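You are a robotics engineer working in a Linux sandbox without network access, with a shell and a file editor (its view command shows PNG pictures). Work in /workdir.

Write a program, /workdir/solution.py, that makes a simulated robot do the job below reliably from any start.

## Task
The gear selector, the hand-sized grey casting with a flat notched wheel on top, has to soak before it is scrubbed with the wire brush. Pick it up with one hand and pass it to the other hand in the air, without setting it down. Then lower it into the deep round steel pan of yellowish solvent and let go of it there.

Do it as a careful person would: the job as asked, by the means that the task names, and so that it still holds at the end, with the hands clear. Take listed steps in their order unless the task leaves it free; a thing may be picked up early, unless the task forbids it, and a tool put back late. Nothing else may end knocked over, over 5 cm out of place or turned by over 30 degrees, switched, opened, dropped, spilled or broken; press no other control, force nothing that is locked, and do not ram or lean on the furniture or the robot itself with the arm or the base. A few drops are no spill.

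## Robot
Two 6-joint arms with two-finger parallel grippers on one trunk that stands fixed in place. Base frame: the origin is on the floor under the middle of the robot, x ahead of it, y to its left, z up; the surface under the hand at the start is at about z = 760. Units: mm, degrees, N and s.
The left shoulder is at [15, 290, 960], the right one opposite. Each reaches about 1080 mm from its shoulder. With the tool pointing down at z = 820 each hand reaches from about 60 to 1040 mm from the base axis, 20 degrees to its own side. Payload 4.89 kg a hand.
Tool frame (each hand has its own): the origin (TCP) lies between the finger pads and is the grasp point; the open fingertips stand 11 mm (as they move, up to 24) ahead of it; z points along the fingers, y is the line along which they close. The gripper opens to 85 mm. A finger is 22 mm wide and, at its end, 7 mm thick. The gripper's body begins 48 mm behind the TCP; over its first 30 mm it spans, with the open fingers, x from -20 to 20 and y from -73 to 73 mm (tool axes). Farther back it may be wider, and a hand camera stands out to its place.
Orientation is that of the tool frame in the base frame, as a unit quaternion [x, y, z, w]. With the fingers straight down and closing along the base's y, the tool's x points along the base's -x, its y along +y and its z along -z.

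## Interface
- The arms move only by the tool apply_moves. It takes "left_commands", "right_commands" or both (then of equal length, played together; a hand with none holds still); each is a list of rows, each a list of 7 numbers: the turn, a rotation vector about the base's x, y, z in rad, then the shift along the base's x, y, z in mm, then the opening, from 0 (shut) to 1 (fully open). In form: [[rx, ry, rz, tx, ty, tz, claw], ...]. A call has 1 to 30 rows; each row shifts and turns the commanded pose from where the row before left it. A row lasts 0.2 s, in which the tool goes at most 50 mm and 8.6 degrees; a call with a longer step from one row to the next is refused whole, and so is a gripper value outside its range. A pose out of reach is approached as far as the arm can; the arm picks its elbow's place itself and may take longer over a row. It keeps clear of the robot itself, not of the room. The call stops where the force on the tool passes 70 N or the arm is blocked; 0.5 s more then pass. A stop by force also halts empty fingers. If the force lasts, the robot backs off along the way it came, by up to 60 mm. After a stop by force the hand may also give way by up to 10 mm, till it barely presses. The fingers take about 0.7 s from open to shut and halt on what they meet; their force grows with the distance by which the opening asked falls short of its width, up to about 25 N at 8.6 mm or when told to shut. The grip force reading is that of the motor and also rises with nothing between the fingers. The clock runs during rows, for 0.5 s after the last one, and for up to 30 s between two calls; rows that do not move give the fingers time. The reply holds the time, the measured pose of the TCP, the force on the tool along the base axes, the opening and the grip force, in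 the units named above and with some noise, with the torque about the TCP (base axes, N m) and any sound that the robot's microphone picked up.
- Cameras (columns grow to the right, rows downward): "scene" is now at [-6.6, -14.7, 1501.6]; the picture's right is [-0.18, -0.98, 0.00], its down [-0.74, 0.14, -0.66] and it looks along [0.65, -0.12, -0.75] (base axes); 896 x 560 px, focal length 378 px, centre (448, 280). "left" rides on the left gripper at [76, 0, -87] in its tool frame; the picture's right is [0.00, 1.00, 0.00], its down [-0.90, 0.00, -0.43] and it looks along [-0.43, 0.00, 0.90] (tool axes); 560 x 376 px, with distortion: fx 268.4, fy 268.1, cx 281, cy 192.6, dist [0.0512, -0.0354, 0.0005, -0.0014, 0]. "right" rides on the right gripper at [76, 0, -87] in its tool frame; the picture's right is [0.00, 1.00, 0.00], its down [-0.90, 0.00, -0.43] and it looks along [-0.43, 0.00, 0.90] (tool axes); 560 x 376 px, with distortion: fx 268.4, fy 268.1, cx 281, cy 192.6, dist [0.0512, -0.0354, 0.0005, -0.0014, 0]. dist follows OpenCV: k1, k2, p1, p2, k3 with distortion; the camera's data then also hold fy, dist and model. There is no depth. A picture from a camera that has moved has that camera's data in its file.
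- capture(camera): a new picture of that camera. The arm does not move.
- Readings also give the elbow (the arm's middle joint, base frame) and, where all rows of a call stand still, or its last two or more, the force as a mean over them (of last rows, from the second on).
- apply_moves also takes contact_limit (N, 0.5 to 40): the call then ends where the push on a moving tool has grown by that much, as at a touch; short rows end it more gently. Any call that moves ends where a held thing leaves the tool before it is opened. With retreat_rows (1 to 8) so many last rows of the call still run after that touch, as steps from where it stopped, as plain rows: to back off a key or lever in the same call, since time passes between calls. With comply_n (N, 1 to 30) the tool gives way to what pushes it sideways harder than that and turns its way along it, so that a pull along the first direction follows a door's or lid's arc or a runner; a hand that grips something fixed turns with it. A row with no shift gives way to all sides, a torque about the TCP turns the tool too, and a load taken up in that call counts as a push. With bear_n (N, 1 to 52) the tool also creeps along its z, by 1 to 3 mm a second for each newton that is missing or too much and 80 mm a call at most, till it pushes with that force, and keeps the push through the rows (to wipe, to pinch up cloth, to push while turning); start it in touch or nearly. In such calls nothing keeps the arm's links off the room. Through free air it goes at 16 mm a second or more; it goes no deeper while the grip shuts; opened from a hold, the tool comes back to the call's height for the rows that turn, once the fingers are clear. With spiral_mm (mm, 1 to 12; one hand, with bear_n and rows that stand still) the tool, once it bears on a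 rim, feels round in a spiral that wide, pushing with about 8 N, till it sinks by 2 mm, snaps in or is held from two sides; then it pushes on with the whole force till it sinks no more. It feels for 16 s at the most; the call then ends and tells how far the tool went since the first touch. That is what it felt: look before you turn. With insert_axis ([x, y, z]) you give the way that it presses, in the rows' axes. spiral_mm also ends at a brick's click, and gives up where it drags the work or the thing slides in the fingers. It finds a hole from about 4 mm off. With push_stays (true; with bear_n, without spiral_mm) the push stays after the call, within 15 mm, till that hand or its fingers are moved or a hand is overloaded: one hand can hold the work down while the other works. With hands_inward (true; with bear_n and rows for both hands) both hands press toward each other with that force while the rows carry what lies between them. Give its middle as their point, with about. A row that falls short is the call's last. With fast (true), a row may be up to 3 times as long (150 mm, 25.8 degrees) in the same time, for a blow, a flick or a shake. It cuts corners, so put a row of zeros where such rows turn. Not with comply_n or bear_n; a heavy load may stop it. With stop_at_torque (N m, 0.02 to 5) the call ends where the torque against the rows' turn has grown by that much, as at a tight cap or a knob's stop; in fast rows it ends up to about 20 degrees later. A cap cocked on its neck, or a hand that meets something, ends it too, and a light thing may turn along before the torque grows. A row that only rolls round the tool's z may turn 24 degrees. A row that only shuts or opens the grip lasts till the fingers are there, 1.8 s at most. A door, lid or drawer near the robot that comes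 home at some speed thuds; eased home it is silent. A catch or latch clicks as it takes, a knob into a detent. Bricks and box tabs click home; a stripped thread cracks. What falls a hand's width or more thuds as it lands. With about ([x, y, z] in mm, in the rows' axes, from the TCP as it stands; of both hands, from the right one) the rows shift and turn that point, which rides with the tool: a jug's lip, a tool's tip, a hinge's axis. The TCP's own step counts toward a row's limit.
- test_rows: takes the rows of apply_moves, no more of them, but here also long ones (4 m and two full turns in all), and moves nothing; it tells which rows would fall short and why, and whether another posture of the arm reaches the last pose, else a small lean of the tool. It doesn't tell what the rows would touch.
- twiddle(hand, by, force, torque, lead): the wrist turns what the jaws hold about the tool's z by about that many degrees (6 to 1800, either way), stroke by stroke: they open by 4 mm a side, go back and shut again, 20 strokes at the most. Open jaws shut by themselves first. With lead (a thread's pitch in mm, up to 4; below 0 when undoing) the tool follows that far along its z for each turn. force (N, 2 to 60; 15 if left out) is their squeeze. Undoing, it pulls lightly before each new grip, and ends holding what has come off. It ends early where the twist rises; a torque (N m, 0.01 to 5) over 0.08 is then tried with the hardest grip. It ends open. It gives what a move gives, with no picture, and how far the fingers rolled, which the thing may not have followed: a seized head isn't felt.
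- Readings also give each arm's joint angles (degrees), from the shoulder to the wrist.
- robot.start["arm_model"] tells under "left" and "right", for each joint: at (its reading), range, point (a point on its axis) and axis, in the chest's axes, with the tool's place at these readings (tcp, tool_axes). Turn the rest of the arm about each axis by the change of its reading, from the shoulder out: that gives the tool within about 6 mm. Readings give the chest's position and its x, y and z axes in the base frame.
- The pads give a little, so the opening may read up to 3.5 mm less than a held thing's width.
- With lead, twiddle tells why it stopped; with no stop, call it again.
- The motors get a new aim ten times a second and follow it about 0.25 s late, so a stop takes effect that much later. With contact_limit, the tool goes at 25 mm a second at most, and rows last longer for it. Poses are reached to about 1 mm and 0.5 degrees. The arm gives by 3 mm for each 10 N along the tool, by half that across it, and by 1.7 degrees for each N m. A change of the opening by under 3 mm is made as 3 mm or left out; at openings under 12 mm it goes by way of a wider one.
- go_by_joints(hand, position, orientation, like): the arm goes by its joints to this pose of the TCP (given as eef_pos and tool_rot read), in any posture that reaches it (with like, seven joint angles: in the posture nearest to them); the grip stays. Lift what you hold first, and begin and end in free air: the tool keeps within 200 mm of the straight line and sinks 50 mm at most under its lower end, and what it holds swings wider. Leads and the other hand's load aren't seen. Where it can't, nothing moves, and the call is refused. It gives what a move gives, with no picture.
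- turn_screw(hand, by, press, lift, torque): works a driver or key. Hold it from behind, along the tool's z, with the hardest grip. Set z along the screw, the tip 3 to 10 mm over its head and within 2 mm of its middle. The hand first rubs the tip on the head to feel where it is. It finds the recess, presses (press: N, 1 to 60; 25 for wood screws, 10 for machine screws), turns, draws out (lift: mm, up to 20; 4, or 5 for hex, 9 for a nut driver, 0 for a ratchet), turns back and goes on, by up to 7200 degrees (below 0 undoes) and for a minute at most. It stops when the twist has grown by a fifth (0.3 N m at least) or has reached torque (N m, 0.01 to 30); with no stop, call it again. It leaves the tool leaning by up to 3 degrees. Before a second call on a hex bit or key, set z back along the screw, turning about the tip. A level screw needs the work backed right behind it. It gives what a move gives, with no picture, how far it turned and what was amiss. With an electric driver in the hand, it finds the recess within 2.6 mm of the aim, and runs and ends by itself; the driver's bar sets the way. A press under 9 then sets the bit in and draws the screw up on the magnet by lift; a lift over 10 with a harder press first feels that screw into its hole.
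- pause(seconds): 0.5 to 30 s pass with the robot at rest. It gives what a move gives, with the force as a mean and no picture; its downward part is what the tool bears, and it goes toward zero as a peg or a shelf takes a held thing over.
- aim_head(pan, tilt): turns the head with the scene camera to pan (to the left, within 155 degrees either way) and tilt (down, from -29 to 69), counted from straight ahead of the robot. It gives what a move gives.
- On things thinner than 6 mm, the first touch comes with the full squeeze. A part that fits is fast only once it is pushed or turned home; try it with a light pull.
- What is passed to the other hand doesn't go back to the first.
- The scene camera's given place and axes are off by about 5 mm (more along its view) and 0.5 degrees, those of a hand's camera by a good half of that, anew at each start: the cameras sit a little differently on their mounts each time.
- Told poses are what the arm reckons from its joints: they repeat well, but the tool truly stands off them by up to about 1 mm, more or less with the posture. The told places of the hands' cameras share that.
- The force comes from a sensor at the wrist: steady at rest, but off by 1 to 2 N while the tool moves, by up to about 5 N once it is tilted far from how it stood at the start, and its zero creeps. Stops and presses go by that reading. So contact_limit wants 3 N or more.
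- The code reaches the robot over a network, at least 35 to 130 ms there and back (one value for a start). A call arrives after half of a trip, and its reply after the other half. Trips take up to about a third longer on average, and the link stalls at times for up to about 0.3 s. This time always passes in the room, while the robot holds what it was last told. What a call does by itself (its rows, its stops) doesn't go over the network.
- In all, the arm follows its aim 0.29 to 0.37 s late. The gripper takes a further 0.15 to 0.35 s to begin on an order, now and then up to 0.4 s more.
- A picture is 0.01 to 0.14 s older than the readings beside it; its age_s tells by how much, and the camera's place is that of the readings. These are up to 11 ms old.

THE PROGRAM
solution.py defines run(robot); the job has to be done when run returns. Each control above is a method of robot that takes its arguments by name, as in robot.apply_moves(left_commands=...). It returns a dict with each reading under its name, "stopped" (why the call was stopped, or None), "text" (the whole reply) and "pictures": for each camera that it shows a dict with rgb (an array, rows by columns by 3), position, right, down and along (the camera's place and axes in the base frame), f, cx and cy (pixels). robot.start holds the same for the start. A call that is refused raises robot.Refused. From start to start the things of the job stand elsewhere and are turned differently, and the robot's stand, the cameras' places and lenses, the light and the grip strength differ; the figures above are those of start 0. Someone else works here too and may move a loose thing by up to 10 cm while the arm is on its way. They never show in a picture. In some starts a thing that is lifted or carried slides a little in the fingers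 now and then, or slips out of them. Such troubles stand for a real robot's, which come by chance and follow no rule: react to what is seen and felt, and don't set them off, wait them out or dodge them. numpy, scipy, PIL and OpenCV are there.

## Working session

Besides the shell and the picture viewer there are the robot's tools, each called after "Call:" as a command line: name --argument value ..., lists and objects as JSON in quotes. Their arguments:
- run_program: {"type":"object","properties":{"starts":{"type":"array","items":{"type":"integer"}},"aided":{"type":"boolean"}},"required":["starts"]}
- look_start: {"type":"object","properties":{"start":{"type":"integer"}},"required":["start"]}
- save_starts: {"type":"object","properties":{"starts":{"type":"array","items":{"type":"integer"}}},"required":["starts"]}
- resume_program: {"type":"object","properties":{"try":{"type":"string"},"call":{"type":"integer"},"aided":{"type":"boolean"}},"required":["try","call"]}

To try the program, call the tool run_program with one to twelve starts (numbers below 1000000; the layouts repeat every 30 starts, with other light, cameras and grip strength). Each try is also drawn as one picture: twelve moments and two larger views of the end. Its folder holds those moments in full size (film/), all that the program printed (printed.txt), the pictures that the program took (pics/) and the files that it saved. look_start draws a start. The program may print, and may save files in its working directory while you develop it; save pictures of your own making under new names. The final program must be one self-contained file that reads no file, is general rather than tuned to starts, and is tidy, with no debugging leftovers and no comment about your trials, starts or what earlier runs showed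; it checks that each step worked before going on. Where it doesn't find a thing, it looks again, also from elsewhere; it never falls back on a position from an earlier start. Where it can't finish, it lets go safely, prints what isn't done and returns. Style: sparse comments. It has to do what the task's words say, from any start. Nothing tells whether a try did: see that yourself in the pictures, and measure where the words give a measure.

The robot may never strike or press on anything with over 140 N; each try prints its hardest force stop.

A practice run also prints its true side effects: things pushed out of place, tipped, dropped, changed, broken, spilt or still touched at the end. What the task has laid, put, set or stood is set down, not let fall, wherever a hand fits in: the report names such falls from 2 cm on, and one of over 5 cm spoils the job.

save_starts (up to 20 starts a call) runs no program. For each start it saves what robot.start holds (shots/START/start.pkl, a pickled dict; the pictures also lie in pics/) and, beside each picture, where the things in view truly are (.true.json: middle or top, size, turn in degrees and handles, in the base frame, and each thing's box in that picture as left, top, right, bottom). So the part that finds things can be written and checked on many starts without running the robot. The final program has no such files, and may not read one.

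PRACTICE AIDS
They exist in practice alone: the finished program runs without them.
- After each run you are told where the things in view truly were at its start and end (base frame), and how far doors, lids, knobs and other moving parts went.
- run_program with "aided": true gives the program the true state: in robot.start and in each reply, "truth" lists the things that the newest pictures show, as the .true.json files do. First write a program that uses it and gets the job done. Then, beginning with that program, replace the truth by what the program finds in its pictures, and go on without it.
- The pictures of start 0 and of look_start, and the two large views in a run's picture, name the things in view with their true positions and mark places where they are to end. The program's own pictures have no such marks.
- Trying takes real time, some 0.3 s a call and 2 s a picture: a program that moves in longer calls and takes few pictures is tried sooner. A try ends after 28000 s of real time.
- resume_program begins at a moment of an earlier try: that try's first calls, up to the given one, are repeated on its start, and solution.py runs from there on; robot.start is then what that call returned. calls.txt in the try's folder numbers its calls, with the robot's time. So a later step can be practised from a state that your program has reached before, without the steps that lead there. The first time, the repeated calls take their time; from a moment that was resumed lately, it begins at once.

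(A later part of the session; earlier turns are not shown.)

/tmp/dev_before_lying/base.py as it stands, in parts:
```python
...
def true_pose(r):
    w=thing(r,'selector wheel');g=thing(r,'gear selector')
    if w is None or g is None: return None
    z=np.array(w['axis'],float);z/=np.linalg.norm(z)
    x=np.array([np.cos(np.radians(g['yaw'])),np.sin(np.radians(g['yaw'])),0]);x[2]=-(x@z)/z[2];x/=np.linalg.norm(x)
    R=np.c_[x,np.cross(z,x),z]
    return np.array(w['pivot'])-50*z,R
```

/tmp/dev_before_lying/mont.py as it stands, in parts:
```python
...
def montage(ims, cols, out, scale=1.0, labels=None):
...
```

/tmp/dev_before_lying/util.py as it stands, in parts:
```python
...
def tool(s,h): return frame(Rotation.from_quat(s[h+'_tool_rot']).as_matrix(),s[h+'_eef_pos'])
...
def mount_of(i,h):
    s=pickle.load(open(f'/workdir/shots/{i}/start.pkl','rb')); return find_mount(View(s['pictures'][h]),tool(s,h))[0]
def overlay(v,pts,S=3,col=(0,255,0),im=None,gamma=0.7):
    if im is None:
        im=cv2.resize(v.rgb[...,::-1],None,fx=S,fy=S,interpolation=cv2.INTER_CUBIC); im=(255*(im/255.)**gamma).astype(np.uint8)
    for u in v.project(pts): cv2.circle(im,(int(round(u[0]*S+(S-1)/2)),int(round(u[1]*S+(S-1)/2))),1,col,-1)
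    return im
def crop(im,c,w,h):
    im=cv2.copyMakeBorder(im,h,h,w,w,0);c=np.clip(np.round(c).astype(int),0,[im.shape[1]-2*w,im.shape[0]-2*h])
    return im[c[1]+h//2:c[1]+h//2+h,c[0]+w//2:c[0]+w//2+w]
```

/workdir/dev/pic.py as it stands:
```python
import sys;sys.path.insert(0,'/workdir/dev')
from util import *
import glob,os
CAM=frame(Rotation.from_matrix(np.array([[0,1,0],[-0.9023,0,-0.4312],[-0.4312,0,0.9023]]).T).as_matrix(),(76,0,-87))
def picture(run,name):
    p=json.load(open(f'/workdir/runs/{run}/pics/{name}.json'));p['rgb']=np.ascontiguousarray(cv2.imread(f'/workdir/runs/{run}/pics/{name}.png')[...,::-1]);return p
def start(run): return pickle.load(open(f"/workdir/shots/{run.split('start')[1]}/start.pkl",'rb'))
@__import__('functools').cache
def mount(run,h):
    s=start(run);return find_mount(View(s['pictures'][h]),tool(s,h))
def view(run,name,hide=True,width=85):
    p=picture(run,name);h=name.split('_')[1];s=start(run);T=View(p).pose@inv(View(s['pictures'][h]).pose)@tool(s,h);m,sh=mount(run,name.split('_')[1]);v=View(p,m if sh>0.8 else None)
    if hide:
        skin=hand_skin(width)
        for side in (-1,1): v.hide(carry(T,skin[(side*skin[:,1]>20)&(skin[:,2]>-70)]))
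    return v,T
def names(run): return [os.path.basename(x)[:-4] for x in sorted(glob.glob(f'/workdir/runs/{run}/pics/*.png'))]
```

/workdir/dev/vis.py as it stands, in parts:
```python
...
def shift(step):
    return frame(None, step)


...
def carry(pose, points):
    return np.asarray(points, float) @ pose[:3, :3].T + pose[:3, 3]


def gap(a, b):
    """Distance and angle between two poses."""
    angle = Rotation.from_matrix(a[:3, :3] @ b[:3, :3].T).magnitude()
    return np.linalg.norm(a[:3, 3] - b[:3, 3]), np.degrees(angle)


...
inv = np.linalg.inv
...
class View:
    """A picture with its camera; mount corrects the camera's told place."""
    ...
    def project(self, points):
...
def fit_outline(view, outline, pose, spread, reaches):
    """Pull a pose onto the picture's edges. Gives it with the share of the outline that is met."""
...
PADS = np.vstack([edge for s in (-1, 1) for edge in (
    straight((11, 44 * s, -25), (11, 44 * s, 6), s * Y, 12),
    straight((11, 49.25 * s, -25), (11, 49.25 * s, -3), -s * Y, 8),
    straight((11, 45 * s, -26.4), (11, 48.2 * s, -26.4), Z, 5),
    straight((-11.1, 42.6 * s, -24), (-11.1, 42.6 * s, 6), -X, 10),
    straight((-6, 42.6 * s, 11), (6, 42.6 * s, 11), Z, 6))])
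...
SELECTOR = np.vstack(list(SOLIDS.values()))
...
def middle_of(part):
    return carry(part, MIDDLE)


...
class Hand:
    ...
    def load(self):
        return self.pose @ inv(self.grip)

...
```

```bash
cd /workdir && cat > dev/t_mount.py <<'E'
import sys;sys.path.insert(0,'/workdir/dev')
from util import *
import glob,vis
def fm(view, tool, starts, spread, reaches=(9,5,3,2)):
    to_camera = inv(view.pose) @ tool
    outline = PADS.copy()
    outline[:, :3] = carry(to_camera, PADS[:, :3])
    for k in (3, 6):
        outline[:, k:k + 3] = PADS[:, k:k + 3] @ to_camera[:3, :3].T
    fits = [fit_outline(view, outline, view.pose @ shift(s), np.array(spread,float), reaches) for s in starts]
    pose, share = max(fits, key=lambda fit: fit[1])
    return inv(pose) @ view.pose, share
A=[(dx,dy,0) for dx in (-4,0,4) for dy in (-3,3)]
B=list(itertools.product((-4,4),(-4,4),(-8,0,8)))+[(0,0,0)]
for d in sorted(glob.glob('shots/*/start.pkl'),key=lambda s:int(s.split('/')[1])):
    s=pickle.load(open(d,'rb'))
    for h in('left','right'):
        v=View(s['pictures'][h]);T=tool(s,h)
        t=time.time();m0,s0=fm(v,T,A,[5,5,5,.8,.8,.8]);t0=time.time()-t
        t=time.time();m1,s1=fm(v,T,B,[5,5,8,.8,.8,.8]);t1=time.time()-t
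        print(d.split('/')[1],h,f'{s0:.2f} {s1:.2f}',m0[:3,3].round(1),m1[:3,3].round(1),np.degrees(Rotation.from_matrix(m1[:3,:3]).as_rotvec()).round(2),np.round(gap(m0,m1),1),f'{t0:.1f} {t1:.1f}',flush=True)
E
OMP_NUM_THREADS=1 timeout 550 python dev/t_mount.py
```

```text
0 left 0.94 0.94 [0.5 2.1 1. ] [0.5 2.1 0.9] [-0.12  0.1   0.04] [0. 0.] 0.1 0.3
0 right 0.90 0.90 [-1.5 -2.2  3.5] [-1.3 -2.1  3.5] [-0.03  0.14 -0.03] [0.1 0.1] 0.1 0.2
1 left 0.91 0.92 [-0.5 -0.7 -8. ] [-0.2 -0.8 -7.9] [0.04 0.11 0.09] [0.4 0.2] 0.1 0.2
1 right 1.00 1.00 [ 1.3  2.4 -6.1] [ 1.   2.4 -6. ] [-0.03  0.07 -0.19] [0.2 0.1] 0.1 0.2
2 left 0.97 0.97 [-1.4 -0.9 -0.2] [-1.5 -0.8 -0.3] [-0.08  0.06  0.11] [0.2 0.1] 0.1 0.2
2 right 0.99 0.99 [ 3.3 -1.3 -0.9] [ 3.3 -1.3 -0.9] [-0.05  0.13 -0.03] [0. 0.] 0.1 0.2
3 left 0.96 0.96 [-0.8  0.3 -0.5] [-0.9  0.3 -0.5] [-0.    0.01 -0.08] [0.1 0.1] 0.1 0.2
3 right 0.98 0.96 [-1.  -2.5 -4.7] [-1.  -2.5 -4.8] [-0.1  -0.06 -0.2 ] [0.1 0. ] 0.1 0.2
4 left 0.99 0.99 [-2.5  1.8 -2. ] [-2.7  1.9 -2. ] [-0.16  0.09 -0.13] [0.2 0.1] 0.1 0.2
4 right 0.99 0.98 [2.3 0.6 2.5] [2.3 0.5 2.6] [-0.17  0.15  0.15] [0. 0.] 0.1 0.2
5 left 0.98 0.99 [-1.3 -1.4 -3.8] [-1.4 -1.4 -3.9] [-0.16 -0.2   0.18] [0.2 0.1] 0.1 0.2
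5 right 0.98 0.98 [-1.  -2.2  5.3] [-1.  -2.4  5.4] [-0.4   0.09 -0.01] [0.3 0.1] 0.1 0.2
6 left 0.96 0.96 [ 0.1 -0.4 -2.8] [ 0.2 -0.1 -3. ] [ 0.1  -0.04 -0.21] [0.4 0.2] 0.1 0.2
6 right 0.99 0.99 [ 3.2 -1.9  4.3] [ 3.2 -1.9  4.3] [-0.2   0.18 -0.18] [0. 0.] 0.1 0.2
7 left 0.98 0.98 [-1.9  3.1 -4.2] [-2.   3.2 -4.2] [-0.15 -0.08  0.01] [0.1 0.1] 0.1 0.2
7 right 0.98 0.98 [-2.2 -0.9 -0.4] [-2.5 -0.7 -0.6] [-0.21 -0.07  0.01] [0.4 0.2] 0.1 0.2
8 left 0.94 0.94 [-2.1  3.6  3.8] [-2.1  3.6  3.9] [-0.18  0.21  0.13] [0. 0.] 0.1 0.2
8 right 0.95 0.97 [ 1.5 -4.4 -4.7] [ 1.4 -4.1 -4.6] [-0.19  0.14  0.23] [0.3 0.2] 0.1 0.2
9 left 0.98 0.98 [ 2.9  1.3 -2.7] [ 2.9  1.2 -2.7] [-0.08  0.04  0.25] [0.1 0. ] 0.1 0.2
9 right 0.99 0.99 [-0.2 -0.4  2.4] [-0.2 -0.4  2.4] [-0.15  0.05 -0.28] [0. 0.] 0.1 0.2
10 left 0.95 0.95 [-1.7  2.5 -1.8] [-1.8  2.5 -1.8] [-0.22  0.27 -0.2 ] [0.1 0. ] 0.1 0.2
10 right 0.95 0.95 [ 0.9  1.3 -3.2] [ 0.8  1.4 -3.2] [-0.17  0.23  0.08] [0.1 0.1] 0.1 0.2
11 left 1.00 0.98 [ 0.4  2.3 -1.1] [ 0.6  2.1 -1. ] [-0.17 -0.14  0.14] [0.3 0.1] 0.1 0.2
11 right 0.97 0.97 [ 1.4 -3.6  1.1] [ 1.2 -3.5  1.1] [-0.21  0.08  0.11] [0.3 0.1] 0.1 0.2
12 left 0.95 0.93 [ 0.7 -3.8  2.7] [ 0.7 -3.8  2.7] [-0.19  0.04  0.27] [0.1 0. ] 0.1 0.2
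12 right 0.90 0.91 [-0.1 -1.6  4.7] [-0.  -1.6  4.7] [-0.15 -0.13 -0.26] [0. 0.] 0.1 0.2
13 left 0.99 0.99 [ 0.9 -1.9  3.7] [ 0.8 -1.9  3.7] [-0.34 -0.2  -0.09] [0. 0.] 0.1 0.2
13 right 1.00 0.99 [ 0.9 -2.3  5.4] [ 0.8 -2.2  5.4] [ 0.09 -0.05 -0.05] [0.1 0.1] 0.1 0.2
14 left 0.97 0.97 [-0.7  4.3 -1.8] [-0.8  4.3 -1.9] [-0.2   0.03 -0.13] [0.1 0. ] 0.1 0.2
14 right 0.99 0.99 [-1.2 -4.7 -1.7] [-1.4 -4.6 -1.7] [-0.3   0.14 -0.42] [0.1 0.1] 0.1 0.2
15 left 0.93 0.93 [0.7 0.3 0.7] [0.6 0.2 0.7] [ 0.08  0.11 -0.01] [0.2 0.1] 0.1 0.2
15 right 0.95 0.95 [-1.  -1.2  6.9] [-1.  -1.4  7. ] [-0.12  0.05 -0.08] [0.3 0.1] 0.1 0.2
16 left 0.95 0.95 [-1.2  1.5  1.1] [-1.2  1.5  1.1] [-0.08 -0.08 -0.15] [0.1 0. ] 0.1 0.2
16 right 0.97 0.90 [-0.8 -2.3  5.6] [-1.2 -1.8  5. ] [-0.07 -0.13 -0.49] [0.8 0.4] 0.1 0.2
17 left 0.97 0.97 [-0.8  0.4  3.4] [-0.9  0.3  3.4] [-0.14  0.07 -0.01] [0.1 0.1] 0.1 0.2
17 right 0.96 0.96 [-0.1 -1.1  3.2] [-0.2 -1.3  3.2] [-0.34 -0.04 -0.47] [0.1 0.1] 0.1 0.2
18 left 0.98 0.98 [-2.8 -0.4 -2. ] [-2.6 -0.3 -2.1] [-0.22  0.09  0.08] [0.3 0.1] 0.1 0.2
18 right 0.98 0.98 [ 1.1 -0.1 -1.2] [ 1.2 -0.  -1.3] [-0.22  0.15  0.15] [0.2 0.1] 0.1 0.2
19 left 0.89 0.89 [-2.8  2.8 -4.8] [-3.   2.6 -4.8] [-0.32 -0.13 -0.15] [0.2 0.1] 0.1 0.2
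19 right 1.00 1.00 [2.3 2.9 3. ] [2.2 2.9 3. ] [-0.4  -0.18  0.07] [0.1 0. ] 0.1 0.2
20 left 0.89 0.89 [0.5 1.6 0.4] [0.5 1.4 0.4] [-0.12  0.19 -0.05] [0.1 0.1] 0.1 0.2
20 right 0.96 0.96 [-1.  -1.4  1.3] [-1.2 -1.4  1.3] [0.02 0.1  0.21] [0.2 0.1] 0.1 0.2
21 left 0.98 0.98 [ 0.2  2.4 -3.7] [ 0.2  2.3 -3.7] [-0.23 -0.14 -0.24] [0.2 0.1] 0.1 0.2
21 right 0.99 0.99 [-0.4 -4.  -3.8] [-0.4 -3.9 -3.8] [-0.25  0.01 -0.17] [0.1 0.1] 0.1 0.2
22 left 0.99 1.00 [4.5 0.1 1.8] [4.5 0.1 1.7] [0.4  0.   0.19] [0. 0.] 0.1 0.2
22 right 0.99 0.99 [ 0.9 -1.6  1.2] [ 0.6 -1.6  1.1] [-0.24 -0.1   0.08] [0.2 0.1] 0.1 0.2
23 left 0.98 0.96 [-0.4 -0.9 -0.3] [-0.3 -1.  -0.3] [-0.18 -0.11  0.13] [0.1 0.1] 0.1 0.2
23 right 0.99 1.00 [ 0.2 -2.2  6.2] [ 0.3 -2.3  6.3] [-0.47  0.02 -0.19] [0.2 0.1] 0.1 0.2
24 left 0.97 0.98 [-3.2  1.4 -6.4] [-3.2  1.4 -6.4] [-0.19 -0.1  -0.34] [0. 0.] 0.1 0.2
24 right 0.98 0.98 [ 2.8 -3.9  5.4] [ 2.7 -4.   5.5] [-0.09  0.12 -0.04] [0.1 0.1] 0.1 0.2
25 left 1.00 1.00 [-1.1  2.6  2.3] [-1.4  2.5  2.4] [ 0.08  0.33 -0.04] [0.4 0.2] 0.1 0.2
25 right 1.00 1.00 [-0.6 -2.4  0.4] [-0.8 -2.3  0.4] [ 0.16 -0.05  0.09] [0.2 0.1] 0.1 0.2
26 left 1.00 1.00 [-1.6  3.5  0.2] [-1.7  3.5  0.2] [-0.02 -0.15 -0.14] [0.1 0. ] 0.1 0.2
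26 right 0.99 0.99 [-1.2  1.9  0.9] [-1.2  1.7  1. ] [-0.15 -0.17 -0.03] [0.2 0.1] 0.1 0.2
27 left 0.98 0.98 [ 1.5  2.5 -1.2] [ 1.6  2.6 -1.2] [-0.11  0.2   0.22] [0.1 0.1] 0.1 0.2
27 right 1.00 1.00 [ 2.8 -2.2  0.5] [ 2.7 -2.1  0.5] [-0.04  0.02 -0.1 ] [0. 0.] 0.1 0.2
28 left 1.00 1.00 [-1.2 -0.4 -4. ] [-1.2 -0.  -4.1] [ 0.05  0.11 -0.27] [0.4 0.2] 0.1 0.2
28 right 1.00 1.00 [ 0.3 -0.6  6.4] [ 0.4 -0.5  6.4] [-0.06 -0.03  0.33] [0.1 0. ] 0.1 0.2
29 left 1.00 1.00 [ 0.6  2.7 -7. ] [ 0.9  2.7 -7.1] [-0.   -0.28 -0.  ] [0.3 0.1] 0.1 0.3
29 right 0.99 0.99 [ 3.2 -2.3 -1.9] [ 3.2 -2.6 -1.8] [-0.26  0.15 -0.02] [0.3 0.2] 0.1 0.2
1030 left 0.95 0.96 [-2.9 -0.  -1.4] [-2.9  0.  -1.5] [-0.07 -0.36 -0.03] [0.1 0. ] 0.1 0.2
1030 right 0.98 0.99 [ 1.3 -4.2  0.2] [ 1.4 -4.1  0.1] [-0.2   0.12  0.62] [0.2 0.2] 0.1 0.2
2051 left 0.96 0.96 [-2.1 -3.5 -0.2] [-2.1 -3.5 -0.1] [-0.1   0.19 -0.03] [0.1 0.1] 0.1 0.2
2051 right 0.95 0.95 [ 1.1 -3.9 -2.7] [ 1.2 -3.8 -2.7] [-0.31 -0.08 -0.08] [0.1 0. ] 0.1 0.2
3112 left 0.98 0.98 [-1.   0.2 -0.5] [-0.9  0.1 -0.5] [-0.27 -0.15  0.05] [0.2 0.1] 0.1 0.2
3112 right 1.00 1.00 [-0.8 -4.3  4.2] [-0.9 -4.4  4.2] [ 0.07  0.05 -0.39] [0.2 0.1] 0.1 0.2
4173 left 0.90 0.91 [0.8 1.7 4.1] [1.  1.4 4.4] [ 0.25 -0.03 -0.07] [0.5 0.3] 0.1 0.2
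4173 right 0.96 0.96 [-1.2 -0.3  3. ] [-1.1 -0.4  3. ] [-0.07  0.47  0.15] [0.2 0.1] 0.1 0.2
5234 left 0.92 0.92 [-1.2 -0.1 -0.7] [-1.2 -0.  -0.7] [-0.13  0.22  0.15] [0.1 0. ] 0.1 0.2
5234 right 0.93 0.93 [-1.5  0.7  0.2] [-1.3  0.6  0.2] [-0.05  0.04 -0.01] [0.2 0.1] 0.1 0.2
6295 left 1.00 1.00 [ 0.3  3.4 -3.4] [ 0.2  3.5 -3.4] [-0.1   0.17 -0.04] [0.1 0.1] 0.1 0.2
6295 right 1.00 1.00 [-1.8  0.5 -3.3] [-1.5  0.5 -3.3] [-0.34  0.06  0.19] [0.3 0.1] 0.1 0.2
7356 left 1.00 1.00 [-4.5  2.4 -7.2] [-4.5  2.5 -7.2] [-0.09  0.03  0.21] [0.1 0.1] 0.1 0.2
7356 right 0.99 0.99 [0.2 0.  1. ] [ 0.4 -0.3  1.2] [-0.2   0.02  0.07] [0.5 0.2] 0.1 0.2
8417 left 0.97 0.97 [ 0.2  2.7 -2.1] [ 0.5  2.4 -1.9] [-0.25 -0.07  0.3 ] [0.4 0.2] 0.1 0.2
8417 right 0.97 0.97 [-3.5 -0.2 -3.7] [-3.6 -0.1 -3.7] [-0.    0.05  0.12] [0.2 0.1] 0.1 0.2
9478 left 0.91 0.91 [-0.4  1.4  2.9] [-0.7  1.4  2.8] [-0.3  -0.11 -0.  ] [0.3 0.2] 0.1 0.2
9478 right 0.99 0.98 [ 0.2 -2.6  8.2] [ 0.2 -2.6  8.3] [-0.13  0.06  0.02] [0. 0.] 0.1 0.2
10539 left 0.97 0.97 [-0.6  1.6  3.3] [-0.8  1.6  3.4] [-0.15  0.23 -0.1 ] [0.2 0.1] 0.1 0.2
10539 right 0.93 1.00 [ 0.1 -3.2  9.1] [ 0.3 -3.6  9.7] [-0.19  0.38  0.18] [0.7 0.3] 0.1 0.2
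11600 left 0.85 0.85 [-2.3 -2.7  6.3] [-2.5 -2.8  6.4] [-0.22 -0.05 -0.1 ] [0.3 0.4] 0.1 0.2
11600 right 0.92 0.92 [-0.9 -2.9  2.6] [-0.9 -2.7  2.6] [-0.11  0.31 -0.06] [0.1 0.1] 0.1 0.2
12661 left 0.99 0.98 [-0.3 -1.8 -2. ] [-0.4 -1.9 -2. ] [-0.57  0.15  0.11] [0.1 0.1] 0.1 0.2
12661 right 0.96 0.96 [ 3.7 -1.8  7.2] [ 3.7 -1.6  7.1] [-0.3   0.11 -0.07] [0.2 0.1] 0.1 0.2
30000 left 0.96 0.96 [ 1.9 -0.1 -0. ] [ 1.7 -0.  -0.1] [-0.16  0.23 -0.05] [0.2 0.1] 0.1 0.2
30000 right 0.93 0.93 [ 2.3 -1.3  0.2] [ 2.1 -1.7  0.3] [-0.19  0.08 -0.07] [0.5 0.2] 0.1 0.2
41012 left 1.00 1.00 [-0.2 -0.8 -2.9] [-0.1 -0.9 -2.9] [ 0.01 -0.02  0.27] [0.1 0.1] 0.1 0.2
41012 right 0.99 0.99 [ 0.3 -1.5 -1.8] [ 0.3 -1.5 -1.8] [-0.16 -0.16 -0.2 ] [0. 0.] 0.1 0.3
52024 left 0.95 0.95 [-2.2  3.7 -1.8] [-2.2  3.8 -1.8] [-0.15 -0.1  -0.1 ] [0.1 0.1] 0.1 0.2
52024 right 1.00 1.00 [-1.4 -0.   1.3] [-1.2 -0.4  1.4] [-0.1   0.04 -0.07] [0.4 0.2] 0.1 0.3
63035 left 0.96 0.96 [-0.4  0.7 -0.9] [-0.4  0.6 -0.8] [-0.18  0.11  0.15] [0.1 0.1] 0.1 0.3
63035 right 1.00 1.00 [-2.2 -2.  -0.6] [-2.4 -2.1 -0.7] [-0.22  0.11 -0.1 ] [0.2 0.2] 0.1 0.2
74047 left 0.99 0.99 [-3.7 -1.6 -1.3] [-3.8 -1.4 -1.5] [-0.16  0.21  0.12] [0.3 0.2] 0.1 0.3
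74047 right 0.99 1.00 [-2.1 -0.7  2.4] [-2.3 -1.   2.7] [-0.28  0.28  0.09] [0.5 0.2] 0.1 0.2
85058 left 0.97 0.97 [0.2 1.8 2.9] [0.4 1.8 2.9] [-0.06  0.02 -0.23] [0.2 0.1] 0.1 0.3
85058 right 0.98 0.98 [0.8 0.6 5.2] [0.9 0.6 5.2] [-0.17 -0.06 -0.34] [0.1 0. ] 0.1 0.2
107083 left 0.96 0.99 [-0.4  1.1 -2.9] [-0.3  1.3 -2.9] [-0.26 -0.04 -0.07] [0.1 0.3] 0.1 0.2
107083 right 1.00 1.00 [-0.6 -1.2 -1.9] [-0.7 -0.8 -2.2] [ 0.1   0.19 -0.14] [0.5 0.2] 0.1 0.2
140118 left 0.72 0.88 [-1.6 -3.  -9.5] [ -1.8  -2.6 -11. ] [-0.79 -0.04 -0.17] [1.6 0.8] 0.1 0.2
140118 right 0.99 0.99 [ 0.5  0.1 -1.7] [ 0.5  0.  -1.7] [-0.4  -0.08 -0.16] [0.1 0. ] 0.1 0.2
151129 left 0.91 0.91 [ 1.7  1.5 -2.4] [ 1.7  1.6 -2.5] [0.08 0.13 0.39] [0.1 0.1] 0.1 0.2
151129 right 0.94 0.94 [ 1.2 -0.8  1.3] [ 1.5 -0.2  1.1] [ 0.02  0.14 -0.09] [0.6 0.3] 0.1 0.2
```

```bash
cd /workdir && ls runs | awk -F_ '{print $1}' | sort | uniq -c | tr '\n' ';' ; echo; ls dev; cat dev/show.py; cat dev/util.py; cat dev/p9_dev.py; cat dev/mkx.sh; cat dev/xwrap.py
```

```text
      1 003;      1 004;      4 005;      2 006;      1 007;      1 008;      2 009;      8 010;      1 011;      1 012;      1 013;      1 014;      3 015;     12 016;     12 017;      1 018;      1 019;      1 020;      2 021;      6 022;     12 023;     12 024;      6 025;
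arm_model.txt
ba.py
base.py
final_v1.py
geo.py
kin.py
mkx.sh
mock.py
model.py
mont.py
p1_geometry.py
p2_vision.py
p3_grips.py
p4_arms.py
p5_job.py
p9_dev.py
pic.py
reach.py
show.py
solid.py
t_mount.py
util.py
vis.py
xhead.py
xwrap.py
import sys;sys.path.insert(0,'/workdir/dev')
from util import *
def load(run): return pickle.load(open(f'/workdir/runs/{run}/log.pkl','rb'))
def table(run,a=0,b=999):
    L=load(run);st={}
    for k,l in enumerate(L):
        r=l['reply'];st.update({q:v for q,v in r.items() if q not in('pictures',)})
        if not a<=k<=b: continue
        T=true_pose(r.get('truth'))
        s=f"{k:3d} {r.get('clock',0):5.1f} {l['call'][:7]:7s} {l['where'][-34:]:34s}"
        kw=l.get('kw',{})
        hs=[h for h in('left','right') if h+'_commands' in kw] or (['left','right'] if l['call']=='pause' else [])
        for h in hs:
            s+=f" {h[0]} {np.round(st[h+'_eef_pos'])} w{st[h+'_width']} F{st.get(h+'_mean force') if l['call']=='pause' else st[h+'_wrist_force']}"
        if l['call']=='capture':
            s+=' '+kw['camera']
            if T is not None:
                s+=f" part {T[:3,3].round()} tilt {np.degrees(np.arccos(T[2,2].clip(-1,1))):.0f}"
                for h in('left','right'):
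                    G=inv(T)@tool(st,h)
                    if np.linalg.norm(G[:3,3])<90: s+=f" {h[0]}: {G[:3,3].round(1)} z{G[:3,2].round(2)}"
        print(s)
def pics(run,idx,out='/workdir/view/a.png',cols=3,scale=1.0):
    L=load(run);ims=[];lab=[]
    for k in idx:
        for c,p in L[k]['reply'].get('pictures',{}).items():
            im=np.ascontiguousarray(p['rgb'][...,::-1])
            if c=='scene': im=cv2.resize(im,(601,376),interpolation=cv2.INTER_AREA)
            ims.append(im);lab.append(f'{k} {c}')
    montage(ims,cols,out,scale,lab)
if __name__=='__main__':
    table(sys.argv[1],*map(int,sys.argv[2:4]))
import sys,pickle,time,json
sys.path.insert(0,'/workdir/dev')
from vis import *
from mont import montage
np.set_printoptions(suppress=True,linewidth=200)
def tool(s,h): return frame(Rotation.from_quat(s[h+'_tool_rot']).as_matrix(),s[h+'_eef_pos'])
def six(m): return np.r_[m[:3,3],np.degrees(Rotation.from_matrix(m[:3,:3]).as_rotvec())].round(1)
def thing(t,name):
    for o in t or []:
        if o['name']==name: return o
def true_pose(t):
    w=thing(t,'selector wheel');g=thing(t,'gear selector')
    if w is None or g is None: return None
    z=unit(np.array(w['axis'],float))
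    x=heading(g['yaw']*1.);x[2]=-(x@z)/z[2];x=unit(x)
    return frame(np.c_[x,np.cross(z,x),z],np.array(w['pivot'])-50*z)
def mount_of(i,h):
    s=pickle.load(open(f'/workdir/shots/{i}/start.pkl','rb')); return find_mount(View(s['pictures'][h]),tool(s,h))[0]
def overlay(v,pts,S=3,col=(0,255,0),im=None,gamma=0.7):
    if im is None:
        im=cv2.resize(v.rgb[...,::-1],None,fx=S,fy=S,interpolation=cv2.INTER_CUBIC); im=(255*(im/255.)**gamma).astype(np.uint8)
    for u in v.project(pts): cv2.circle(im,(int(round(u[0]*S+(S-1)/2)),int(round(u[1]*S+(S-1)/2))),1,col,-1)
    return im
def crop(im,c,w,h):
    im=cv2.copyMakeBorder(im,h,h,w,w,0);c=np.clip(np.round(c).astype(int),0,[im.shape[1]-2*w,im.shape[0]-2*h])
    return im[c[1]+h//2:c[1]+h//2+h,c[0]+w//2:c[0]+w//2+w]


# ---- development tail
import pickle, sys, traceback, time
np.set_printoptions(suppress=True, precision=1, linewidth=200)
class Recorder:
    def __init__(s, robot):
        s.robot = robot; s.start = robot.start; s.Refused = robot.Refused; s.log = [dict(call='start', reply=robot.start, where='')]
    def __getattr__(s, name):
        def call(**kw):
            where = '/'.join(f'{f.name}:{f.lineno}' for f in traceback.extract_stack()[:-1] if f.name not in ('send', 'run', '<module>', 'real_run') and 'solution' in f.filename)
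            r = getattr(s.robot, name)(**kw)
            s.log.append(dict(call=name, kw=kw, reply=r, where=where))
            if r.get('stopped'): print('  [%d] stopped: %s @ %s' % (len(s.log) - 1, r['stopped'], where))
            return r
        return call
real_run = run
def run(robot):
    rec = Recorder(robot)
    try:
        real_run(rec)
    finally:
        pickle.dump(rec.log, open('log.pkl', 'wb'))
#!/bin/bash
cd /workdir; ./build.sh >/dev/null; cat dev/vis.py dev/xhead.py $1 > solution.py; python -c "import ast;ast.parse(open('solution.py').read())"
MODEL={'left': {'at': [18.31, 9.0, 0.0, 82.45, 91.51, 90.02, 18.32], 'range': [[-170.0, 170.0], [-95.0, 112.0], [0.0, 0.0], [2.0, 164.0], [-66.0, 273.0], [-170.0, 170.0], [-175.0, 175.0]], 'point': [[60.0, 420.0, 0.0], [16.7, 289.0, 0.0], [16.7, 289.0, 0.0], [120.9, 392.5, 419.8], [492.9, 269.4, 409.8], [453.1, 148.8, 409.8], [548.1, 117.4, 309.9]], 'axis': [[0.0, 0.0, -1.0], [0.3141, 0.9494, 0.0], [0.0, 0.0, 0.0], [0.3141, 0.9494, 0.0], [-0.3141, -0.9494, 0.0], [0.9494, -0.3141, 0.001], [-0.001, 0.0, 1.0]], 'slides': [False, False, False, False, False, False, False], 'tcp': [548.2, 117.4, 167.9], 'tool_axes': [[-1.0, -0.0002, -0.001], [-0.0002, 1.0, 0.0], [0.001, 0.0, -1.0]]}, 'right': {'at': [-16.41, 11.56, 0.0, 88.74, 100.38, 89.91, -16.35], 'range': [[-170.0, 170.0], [-95.0, 112.0], [0.0, 0.0], [2.0, 164.0], [-66.0, 273.0], [-170.0, 170.0], [-175.0, 175.0]], 'point': [[60.0, -420.0, 0.0], [99.0, -287.6, 0.0], [99.0, -287.6, 0.0], [143.7, -437.4, 416.4], [513.6, -546.3, 346.3], [549.5, -424.5, 346.3], [645.6, -452.7, 246.4]], 'axis': [[0.0, 0.0, 1.0], [0.2826, 0.9592, 0.0], [0.0, 0.0, 0.0], [0.2826, 0.9592, 0.0], [-0.2826, -0.9592, 0.0], [-0.9592, 0.2826, -0.0013], [0.0017, 0.0012, -1.0]], 'slides': [False,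 False, False, False, False, False, False], 'tcp': [645.9, -452.5, 104.3], 'tool_axes': [[-1.0, 0.0011, -0.0017], [0.0011, 1.0, 0.0012], [0.0017, 0.0012, -1.0]]}}
class Wrap:
    def __init__(s,r):
        s.r=r;s.start=dict(r.start);s.start.setdefault('arm_model',MODEL);s.Refused=r.Refused
        s.start['pictures']={c:r.capture(camera=c)['pictures'][c] for c in('left','right')}
    def __getattr__(s,n): return getattr(s.r,n)
```

```bash
cd /workdir && for r in runs/023_* runs/024_* runs/025_*; do n=$(grep -c slipped $r/printed.txt); echo "$r slips=$n pics=$(ls $r/pics/*.png | wc -l) $(grep Trouble $r/printed.txt | sed 's/Trouble: the selector //' | cut -c1-40| uniq -c | head -6 | tr '\n' ';' | tr -s ' ')"; done; ls runs/024_start107083; tail -5 runs/024_start107083/printed.txt
```

```text
runs/023_start1030 slips=0 pics=13 
runs/023_start10539 slips=0 pics=13 
runs/023_start11600 slips=0 pics=13 
runs/023_start12661 slips=1 pics=14  1 slipped out of the left hand;
runs/023_start2051 slips=0 pics=13 
runs/023_start3112 slips=0 pics=13 
runs/023_start4173 slips=1 pics=16  1 slipped out of the left hand;
runs/023_start5234 slips=3 pics=23  3 slipped out of the left hand;
runs/023_start6295 slips=4 pics=27  4 slipped out of the left hand;
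runs/023_start7356 slips=2 pics=20  2 slipped out of the left hand;
runs/023_start8417 slips=0 pics=13 
runs/023_start9478 slips=0 pics=15 
runs/024_start107083 slips=3 pics=99  2 slipped out of the left hand; 1 slipped out of the right hand; 11 is no longer where it was;
runs/024_start118095 slips=0 pics=13 
runs/024_start129106 slips=2 pics=19  2 slipped out of the left hand;
runs/024_start140118 slips=0 pics=33  14 is no longer where it was;
runs/024_start151129 slips=2 pics=52  1 slipped out of the left hand; 1 slipped out of the right hand; 12 is no longer where it was;
runs/024_start30000 slips=0 pics=13 
runs/024_start41012 slips=2 pics=20  2 slipped out of the left hand;
runs/024_start52024 slips=0 pics=13 
runs/024_start63035 slips=0 pics=13 
runs/024_start74047 slips=1 pics=17  1 slipped out of the left hand;
runs/024_start85058 slips=1 pics=17  1 slipped out of the left hand;
runs/024_start96072 slips=0 pics=13 
runs/025_start162141 slips=0 pics=13 
runs/025_start173153 slips=0 pics=13 
runs/025_start184164 slips=0 pics=13 
runs/025_start195176 slips=0 pics=13 
runs/025_start206187 slips=0 pics=13 
runs/025_start217199 slips=1 pics=16  1 slipped out of the left hand;
calls.txt
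film
film.png
pics
printed.txt
solution.py
Trouble: the selector is no longer where it was
Trouble: the selector is no longer where it was
Trouble: the selector is no longer where it was
Trouble: the selector is no longer where it was
Not done: lowering it into the pan, getting the hands clear of it
```

```bash
cd /workdir && cat > /tmp/ls1.py <<'E'
import sys;sys.path.insert(0,'/workdir/dev')
from show import *
import glob,os
for f in sorted(glob.glob('/workdir/runs/*/log.pkl')):
    run=f.split('/')[-2];L=load(run);st={};out=[]
    for k,l in enumerate(L):
        r=l['reply'];st.update({q:v for q,v in r.items() if q!='pictures'})
        if l['call']!='capture':continue
        try:T=true_pose(r.get('truth'))
        except Exception as e: T=None
        if T is None: continue
        low=carry(T,SELECTOR)[:,2].min()
        if T[2,2]<0.9 and low<772 and min(st['left_width'],st['right_width'])>60:
            out.append((k,l['kw']['camera'][0],tuple(middle_of(T).round().astype(int).tolist()),tuple(T[2,:3].round(2).tolist())))
    print(run,len(L),out)
E
python /tmp/ls1.py; head -c 1500 runs/024_start107083/calls.txt; ls runs/024_start107083/pics | head
```

```text
1 2.2 s apply_moves
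2 4.7 s apply_moves
3 5.8 s aim_head
4 5.9 s capture
5 9.5 s apply_moves
6 9.5 s capture
7 12.9 s apply_moves
8 18.1 s apply_moves
9 18.1 s capture
10 24.0 s apply_moves
11 29.9 s apply_moves
12 30.0 s capture
13 34.2 s apply_moves
14 34.2 s capture
15 36.9 s apply_moves
16 38.3 s apply_moves
17 40.2 s apply_moves
18 40.3 s capture
19 44.1 s apply_moves
20 45.8 s apply_moves
21 49.3 s apply_moves
22 53.9 s apply_moves
23 55.3 s apply_moves
24 60.0 s apply_moves
25 60.0 s capture
26 65.7 s apply_moves
27 71.3 s apply_moves
28 71.3 s capture
29 75.6 s apply_moves
30 75.7 s capture
31 78.3 s apply_moves
32 79.8 s apply_moves
33 81.7 s apply_moves
34 81.7 s capture
35 87.6 s apply_moves
36 93.3 s apply_moves
37 94.6 s apply_moves
38 98.1 s apply_moves
39 100.8 s apply_moves
40 102.0 s apply_moves
41 103.5 s apply_moves
42 103.6 s capture
43 106.4 s apply_moves
44 112.0 s apply_moves
45 112.1 s capture
46 116.4 s apply_moves
47 116.4 s capture
48 119.0 s apply_moves
49 120.3 s apply_moves
50 122.2 s apply_moves
51 122.3 s capture
52 126.2 s apply_moves
53 131.7 s apply_moves
54 134.6 s apply_moves
55 135.8 s apply_moves
56 141.1 s apply_moves
57 142.8 s apply_moves
58 142.9 s capture
59 145.6 s apply_moves
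60 148.4 s apply_moves
61 149.9 s apply_moves
62 151.0 s apply_moves
63 153.5 s apply_moves
64 153.6 s capture
65 155.2 s apply_moves
66 156.8 s apply_moves
67 161.6 s apply_moves
68 165.0 s apply_moves
69 166.3 s apply_moves
70 169.8 s apply_moves
71 172.2 s000_left.json
000_left.png
000_right.json
000_right.png
000_scene.json
000_scene.png
005_scene.json
005_scene.png
007_right.json
007_right.pngTraceback (most recent call last):
  File "/tmp/ls1.py", line 7, in <module>
    r=l['reply'];st.update({q:v for q,v in r.items() if q!='pictures'})
      ~^^^^^^^^^
KeyError: 'reply'
```

```bash
cd /workdir && sed -i "s/r=l\['reply'\];st/r=l.get('reply') or {};st/; s/if l\['call'\]!='capture'/if l.get('call')!='capture'/" /tmp/ls1.py && python /tmp/ls1.py
```

```text
003_start9 17 []
004_start9 23 []
005_start0 11 []
005_start12 11 []
005_start5 11 []
005_start9 11 []
006_start0 11 []
006_start5 11 []
007_start5 8 []
008_start5 32 []
009_start12 52 [(45, 'r', (608, -286, 806), (-0.15, -0.59, 0.79)), (47, 'r', (604, -286, 808), (-0.19, -0.76, 0.63)), (51, 'r', (586, -277, 801), (0.02, -0.99, 0.11))]
009_start9 36 []
010_start0 54 []
010_start1 93 []
010_start12 43 [(42, 'r', (575, -283, 801), (0.23, -0.97, 0.09))]
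010_start15 62 []
010_start2 40 []
010_start22 75 [(74, 'r', (552, -213, 801), (0.1, -0.99, 0.11))]
010_start27 51 [(50, 'r', (638, 131, 801), (-0.01, -0.99, 0.11))]
010_start9 42 []Traceback (most recent call last):
  File "/tmp/ls1.py", line 14, in <module>
    out.append((k,l['kw']['camera'][0],tuple(middle_of(T).round().astype(int).tolist()),tuple(T[2,:3].round(2).tolist())))
                  ~^^^^^^
KeyError: 'kw'
```

```bash
cd /workdir && sed -i "s/l\['kw'\]\['camera'\]\[0\]/list(r['pictures'])[0][0]/" /tmp/ls1.py && python /tmp/ls1.py | tail -n +19
```

```text
010_start27 51 [(50, 'r', (638, 131, 801), (-0.01, -0.99, 0.11))]
010_start9 42 []
013_start1 15 [(1, 'l', (733, 188, 794), (-0.03, -0.1, -0.99)), (2, 'l', (733, 188, 794), (-0.03, -0.1, -0.99)), (3, 'l', (733, 188, 794), (-0.03, -0.1, -0.99)), (4, 'l', (733, 188, 794), (-0.03, -0.1, -0.99)), (5, 'l', (733, 188, 794), (-0.03, -0.1, -0.99)), (6, 'l', (733, 188, 794), (-0.03, -0.1, -0.99)), (7, 'l', (733, 188, 794), (-0.03, -0.1, -0.99)), (8, 'l', (733, 188, 794), (-0.03, -0.1, -0.99)), (9, 'l', (733, 188, 794), (-0.03, -0.1, -0.99))]
014_start1 10 [(1, 'l', (733, 188, 794), (-0.03, -0.1, -0.99)), (2, 'l', (733, 188, 794), (-0.03, -0.1, -0.99)), (3, 'l', (733, 188, 794), (-0.03, -0.1, -0.99)), (4, 'l', (733, 188, 794), (-0.03, -0.1, -0.99)), (5, 'l', (733, 188, 794), (-0.03, -0.1, -0.99)), (6, 'l', (733, 188, 794), (-0.03, -0.1, -0.99)), (7, 'l', (733, 188, 794), (-0.03, -0.1, -0.99)), (8, 'l', (733, 188, 794), (-0.03, -0.1, -0.99)), (9, 'l', (733, 188, 794), (-0.03, -0.1, -0.99))]
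015_start22 59 []
015_start3 50 []
015_start7 50 []
016_start10 52 []
016_start11 94 []
016_start13 48 []
016_start14 49 []
016_start16 48 [(46, 'r', (564, -186, 801), (-0.04, -0.99, 0.11))]
016_start17 50 []
016_start18 65 []
016_start19 93 [(41, 'r', (683, -38, 797), (-0.01, -0.99, 0.11)), (43, 'r', (683, -38, 797), (-0.01, -0.99, 0.11)), (47, 'r', (683, -38, 797), (-0.01, -0.99, 0.11)), (58, 'r', (676, -20, 797), (-0.06, -0.99, 0.11)), (60, 'r', (676, -20, 797), (-0.06, -0.99, 0.11)), (64, 'r', (676, -20, 797), (-0.06, -0.99, 0.11)), (91, 'r', (478, -371, 801), (-0.09, -0.99, 0.11))]
016_start20 69 [(43, 'r', (642, 75, 797), (0.1, -0.99, 0.11)), (45, 'r', (642, 75, 797), (0.1, -0.99, 0.11)), (49, 'r', (642, 75, 797), (0.1, -0.99, 0.11))]
016_start4 49 [(47, 'r', (478, -153, 801), (-0.0, -0.99, 0.11))]
016_start6 48 []
016_start8 49 []
017_start0 81 []
017_start1 123 [(27, 'l', (808, 214, 794), (-0.02, -0.1, -1.0)), (29, 'l', (808, 214, 794), (-0.02, -0.1, -1.0)), (33, 'l', (808, 214, 794), (-0.02, -0.1, -1.0)), (44, 'l', (770, 149, 794), (-0.02, -0.1, -0.99)), (46, 'l', (770, 149, 794), (-0.02, -0.1, -0.99)), (50, 'l', (770, 149, 794), (-0.02, -0.1, -0.99)), (62, 'l', (726, 216, 794), (-0.02, -0.1, -0.99)), (64, 'l', (726, 216, 794), (-0.02, -0.1, -0.99)), (68, 'l', (726, 216, 794), (-0.02, -0.1, -0.99)), (93, 'r', (613, -246, 794), (-0.02, -0.1, -0.99)), (95, 'r', (613, -246, 794), (-0.02, -0.1, -0.99)), (99, 'r', (613, -246, 794), (-0.02, -0.1, -0.99)), (101, 'r', (613, -246, 794), (-0.02, -0.1, -0.99)), (103, 'r', (613, -246, 794), (-0.02, -0.1, -0.99)), (105, 'r', (613, -246, 794), (-0.02, -0.1, -0.99)), (107, 'r', (613, -246, 794), (-0.02, -0.1, -0.99)), (109, 'r', (613, -246, 794), (-0.02, -0.1, -0.99)), (111, 'r', (613, -246, 794), (-0.02, -0.1, -0.99)), (113,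 'r', (613, -246, 794), (-0.02, -0.1, -0.99)), (115, 'r', (613, -246, 794), (-0.02, -0.1, -0.99)), (117, 'r', (613, -246, 794), (-0.02, -0.1, -0.99)), (119, 'r', (613, -246, 794), (-0.02, -0.1, -0.99)), (121, 'r', (613, -246, 794), (-0.02, -0.1, -0.99))]
017_start11 64 [(26, 'l', (559, 171, 794), (-0.03, -0.1, -0.99)), (28, 'l', (559, 171, 794), (-0.03, -0.1, -0.99)), (32, 'l', (559, 171, 794), (-0.03, -0.1, -0.99))]
017_start16 48 []
017_start19 65 []
017_start2 50 []
017_start21 48 []
017_start22 66 []
017_start23 48 []
017_start24 49 []
017_start25 50 []
017_start4 65 []
018_start1 38 [(2, 'r', (613, -246, 794), (-0.02, -0.1, -0.99)), (4, 'r', (613, -246, 794), (-0.02, -0.1, -0.99)), (15, 'r', (582, -196, 794), (-0.02, -0.1, -0.99)), (17, 'r', (582, -196, 794), (-0.02, -0.1, -0.99)), (21, 'r', (582, -196, 794), (-0.02, -0.1, -0.99)), (36, 'r', (530, -370, 798), (-0.03, -0.1, -0.99))]
019_start11 32 [(7, 'r', (509, -63, 801), (-0.05, -0.99, 0.11)), (9, 'r', (509, -63, 801), (-0.05, -0.99, 0.11)), (13, 'r', (509, -63, 801), (-0.05, -0.99, 0.11))]
020_start11 39 [(2, 'r', (509, -63, 801), (-0.05, -0.99, 0.11)), (4, 'r', (509, -63, 801), (-0.05, -0.99, 0.11)), (8, 'r', (509, -63, 801), (-0.05, -0.99, 0.11))]
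021_start20 95 [(26, 'r', (755, 125, 797), (-0.03, -0.99, 0.11)), (28, 'r', (755, 125, 797), (-0.03, -0.99, 0.11)), (40, 'r', (691, 215, 797), (-0.1, -0.99, 0.11)), (42, 'r', (691, 215, 797), (-0.1, -0.99, 0.11)), (54, 'r', (768, 146, 797), (0.02, -0.99, 0.11)), (56, 'r', (768, 146, 797), (0.02, -0.99, 0.11)), (70, 'r', (685, 79, 797), (0.01, -0.99, 0.11)), (72, 'r', (685, 79, 797), (0.01, -0.99, 0.11)), (76, 'r', (685, 79, 797), (0.01, -0.99, 0.11))]
021_start3 31 []
022_start12 57 []
022_start26 58 []
022_start28 57 []
022_start29 55 []
022_start7 58 []
022_start9 58 []
```

```bash
cd /workdir && cat dev/mont.py; cat > /tmp/v1.py <<'E'
import sys;sys.path.insert(0,'/workdir/dev')
from pic import *
ims=[];lab=[]
for run,mid in(('024_start107083',(713,406,795)),('024_start151129',(758,-73,811))):
    ns=names(run);print(run,ns[:40])
E
python /tmp/v1.py
```

```text
import cv2, numpy as np, sys
def montage(ims, cols, out, scale=1.0, labels=None):
    ims=[cv2.resize(i,None,fx=scale,fy=scale,interpolation=cv2.INTER_AREA if scale<1 else cv2.INTER_CUBIC) if scale!=1 else i.copy() for i in ims]
    ims=[cv2.cvtColor(i,cv2.COLOR_GRAY2BGR) if i.ndim==2 else i for i in ims]
    h=max(i.shape[0] for i in ims); w=max(i.shape[1] for i in ims)
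    rows=(len(ims)+cols-1)//cols
    M=np.zeros((rows*h,cols*w,3),np.uint8)
    for k,i in enumerate(ims):
        i=np.ascontiguousarray(i)
        if labels: cv2.putText(i,str(labels[k]),(4,16),cv2.FONT_HERSHEY_SIMPLEX,0.5,(0,255,255),1,cv2.LINE_AA)
        M[(k//cols)*h:(k//cols)*h+i.shape[0],(k%cols)*w:(k%cols)*w+i.shape[1]]=i
    cv2.imwrite(out,M)
024_start107083 ['000_left', '000_right', '000_scene', '005_scene', '007_right', '012_left', '017_left', '019_left', '024_left', '034_left', '039_left', '041_left', '046_left', '057_left', '062_left', '064_left', '069_left', '079_left', '086_left', '098_right', '101_right', '103_right', '106_right', '108_right', '111_right', '113_right', '117_left', '119_left', '127_right', '132_right', '135_right', '138_left', '142_right', '146_left', '148_left', '155_right', '161_right', '163_right', '167_left', '170_right']
024_start151129 ['000_left', '000_right', '000_scene', '005_scene', '007_right', '012_left', '016_left', '018_left', '023_left', '033_left', '037_left', '039_left', '044_left', '054_left', '061_left', '075_right', '077_right', '080_right', '085_right', '092_right', '094_right', '100_right', '109_right', '111_right', '117_right', '125_right', '128_right', '132_right', '139_right', '141_right', '147_right', '155_right', '158_right', '164_right', '171_right', '174_right', '179_right', '187_right', '189_right', '194_right']
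```

```bash
cd /workdir && cat > /tmp/v1.py <<'E'
import sys;sys.path.insert(0,'/workdir/dev')
from pic import *
from show import load
ims=[];lab=[]
def add(v,mid,l):
    c=v.project(np.array(mid,float));d=np.linalg.norm(v.pose[:3,3]-mid);S=d/v.focal[0]*1.7
    im=overlay(v,np.zeros((0,3)),S=S);ims.append(crop(im,c*S,330,330));lab.append(l)
for run,mid,ns in(('024_start107083',(713,406,795),['117_left','119_left','127_right','138_left']),('024_start151129',(758,-73,811),['075_right','077_right','080_right','085_right'])):
    for n in ns: add(view(run,n)[0],mid,n)
for run,ks in(('016_start19',[41,43,47]),('017_start1',[27,29,33]),('021_start20',[26,28])):
    L=load(run)
    for k in ks:
        r=L[k]['reply'];add(View(list(r['pictures'].values())[0]),middle_of(true_pose(r['truth'])),f'{run} {k}')
montage(ims,4,'/workdir/view/a.png',1,lab)
E
python /tmp/v1.py
```

```text
(no output)
```

View /workdir/view/a.png

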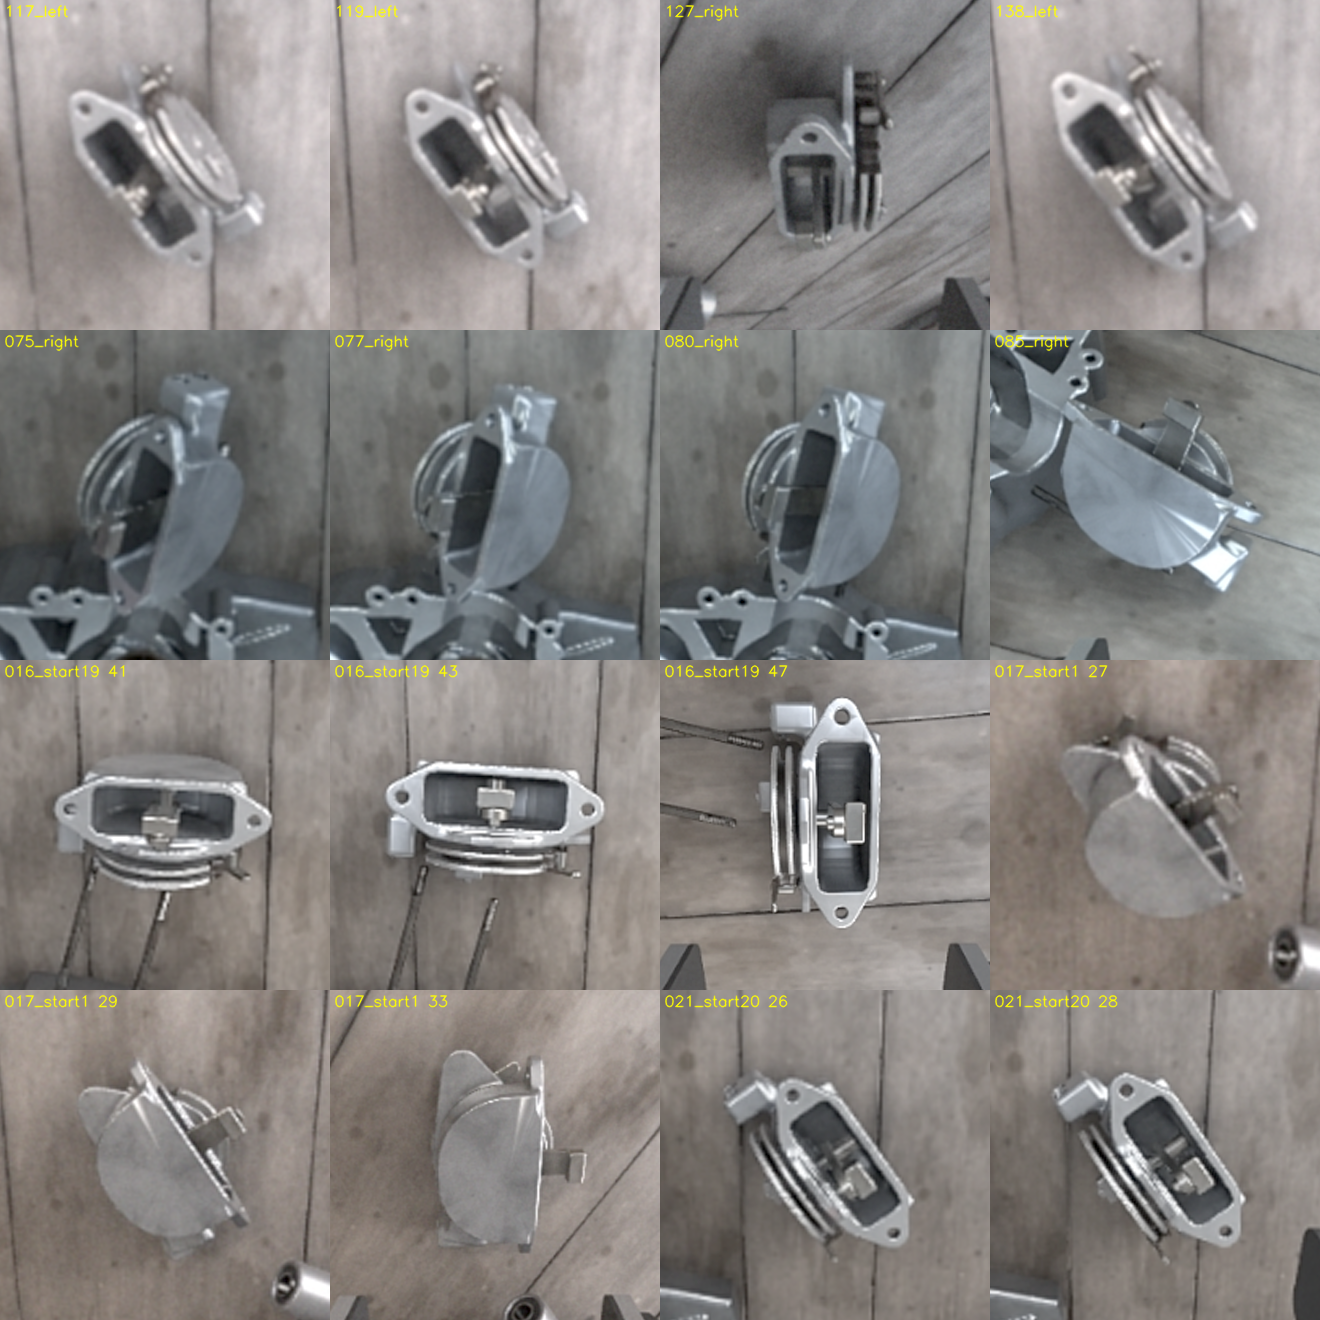

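```bash
cd /workdir && cat > /tmp/v2.py <<'E'
import sys;sys.path.insert(0,'/workdir/dev')
from show import *
def get(run,k):
    L=load(run);r=L[k]['reply'];(h,p),=r['pictures'].items();i=run.split('start')[1]
    return View(p,mount_of(i,h)),true_pose(r['truth'])
def rect(v,T,o,a,b,R=70,S=4.6):
    s=np.arange(-R,R,1/S);A,B=np.meshgrid(s,-s);P=np.array(o,float)+A[...,None]*a+B[...,None]*b
    im=cv2.remap(v.rgb[...,::-1].copy(),v.project(carry(T,P)).astype(np.float32),None,cv2.INTER_CUBIC);im=(255*(im/255.)**.75).astype(np.uint8)
    ov=im.copy()
    for g in range(-R,R+1,10):
        c=int((g+R)*S);cv2.line(ov,(c,0),(c,9999),(0,255,0) if g else (0,0,255),1);cv2.line(ov,(0,c),(9999,c),(0,255,0) if g else (0,0,255),1)
    return cv2.addWeighted(im,.8,ov,.2,0)
if __name__=='__main__':
    ims=[]
    for run,k in(('016_start19',47),('016_start20',49)):
        v,T=get(run,k);ims.append(rect(v,T,(0,-23,20),X,Z))
    for run,k in(('017_start1',33),('017_start11',32)):
        v,T=get(run,k);ims.append(rect(v,T,(0,0,0),X,-Y))
    montage(ims,2,'/workdir/view/a.png')
E
python /tmp/v2.py
```

```text
(no output)
```

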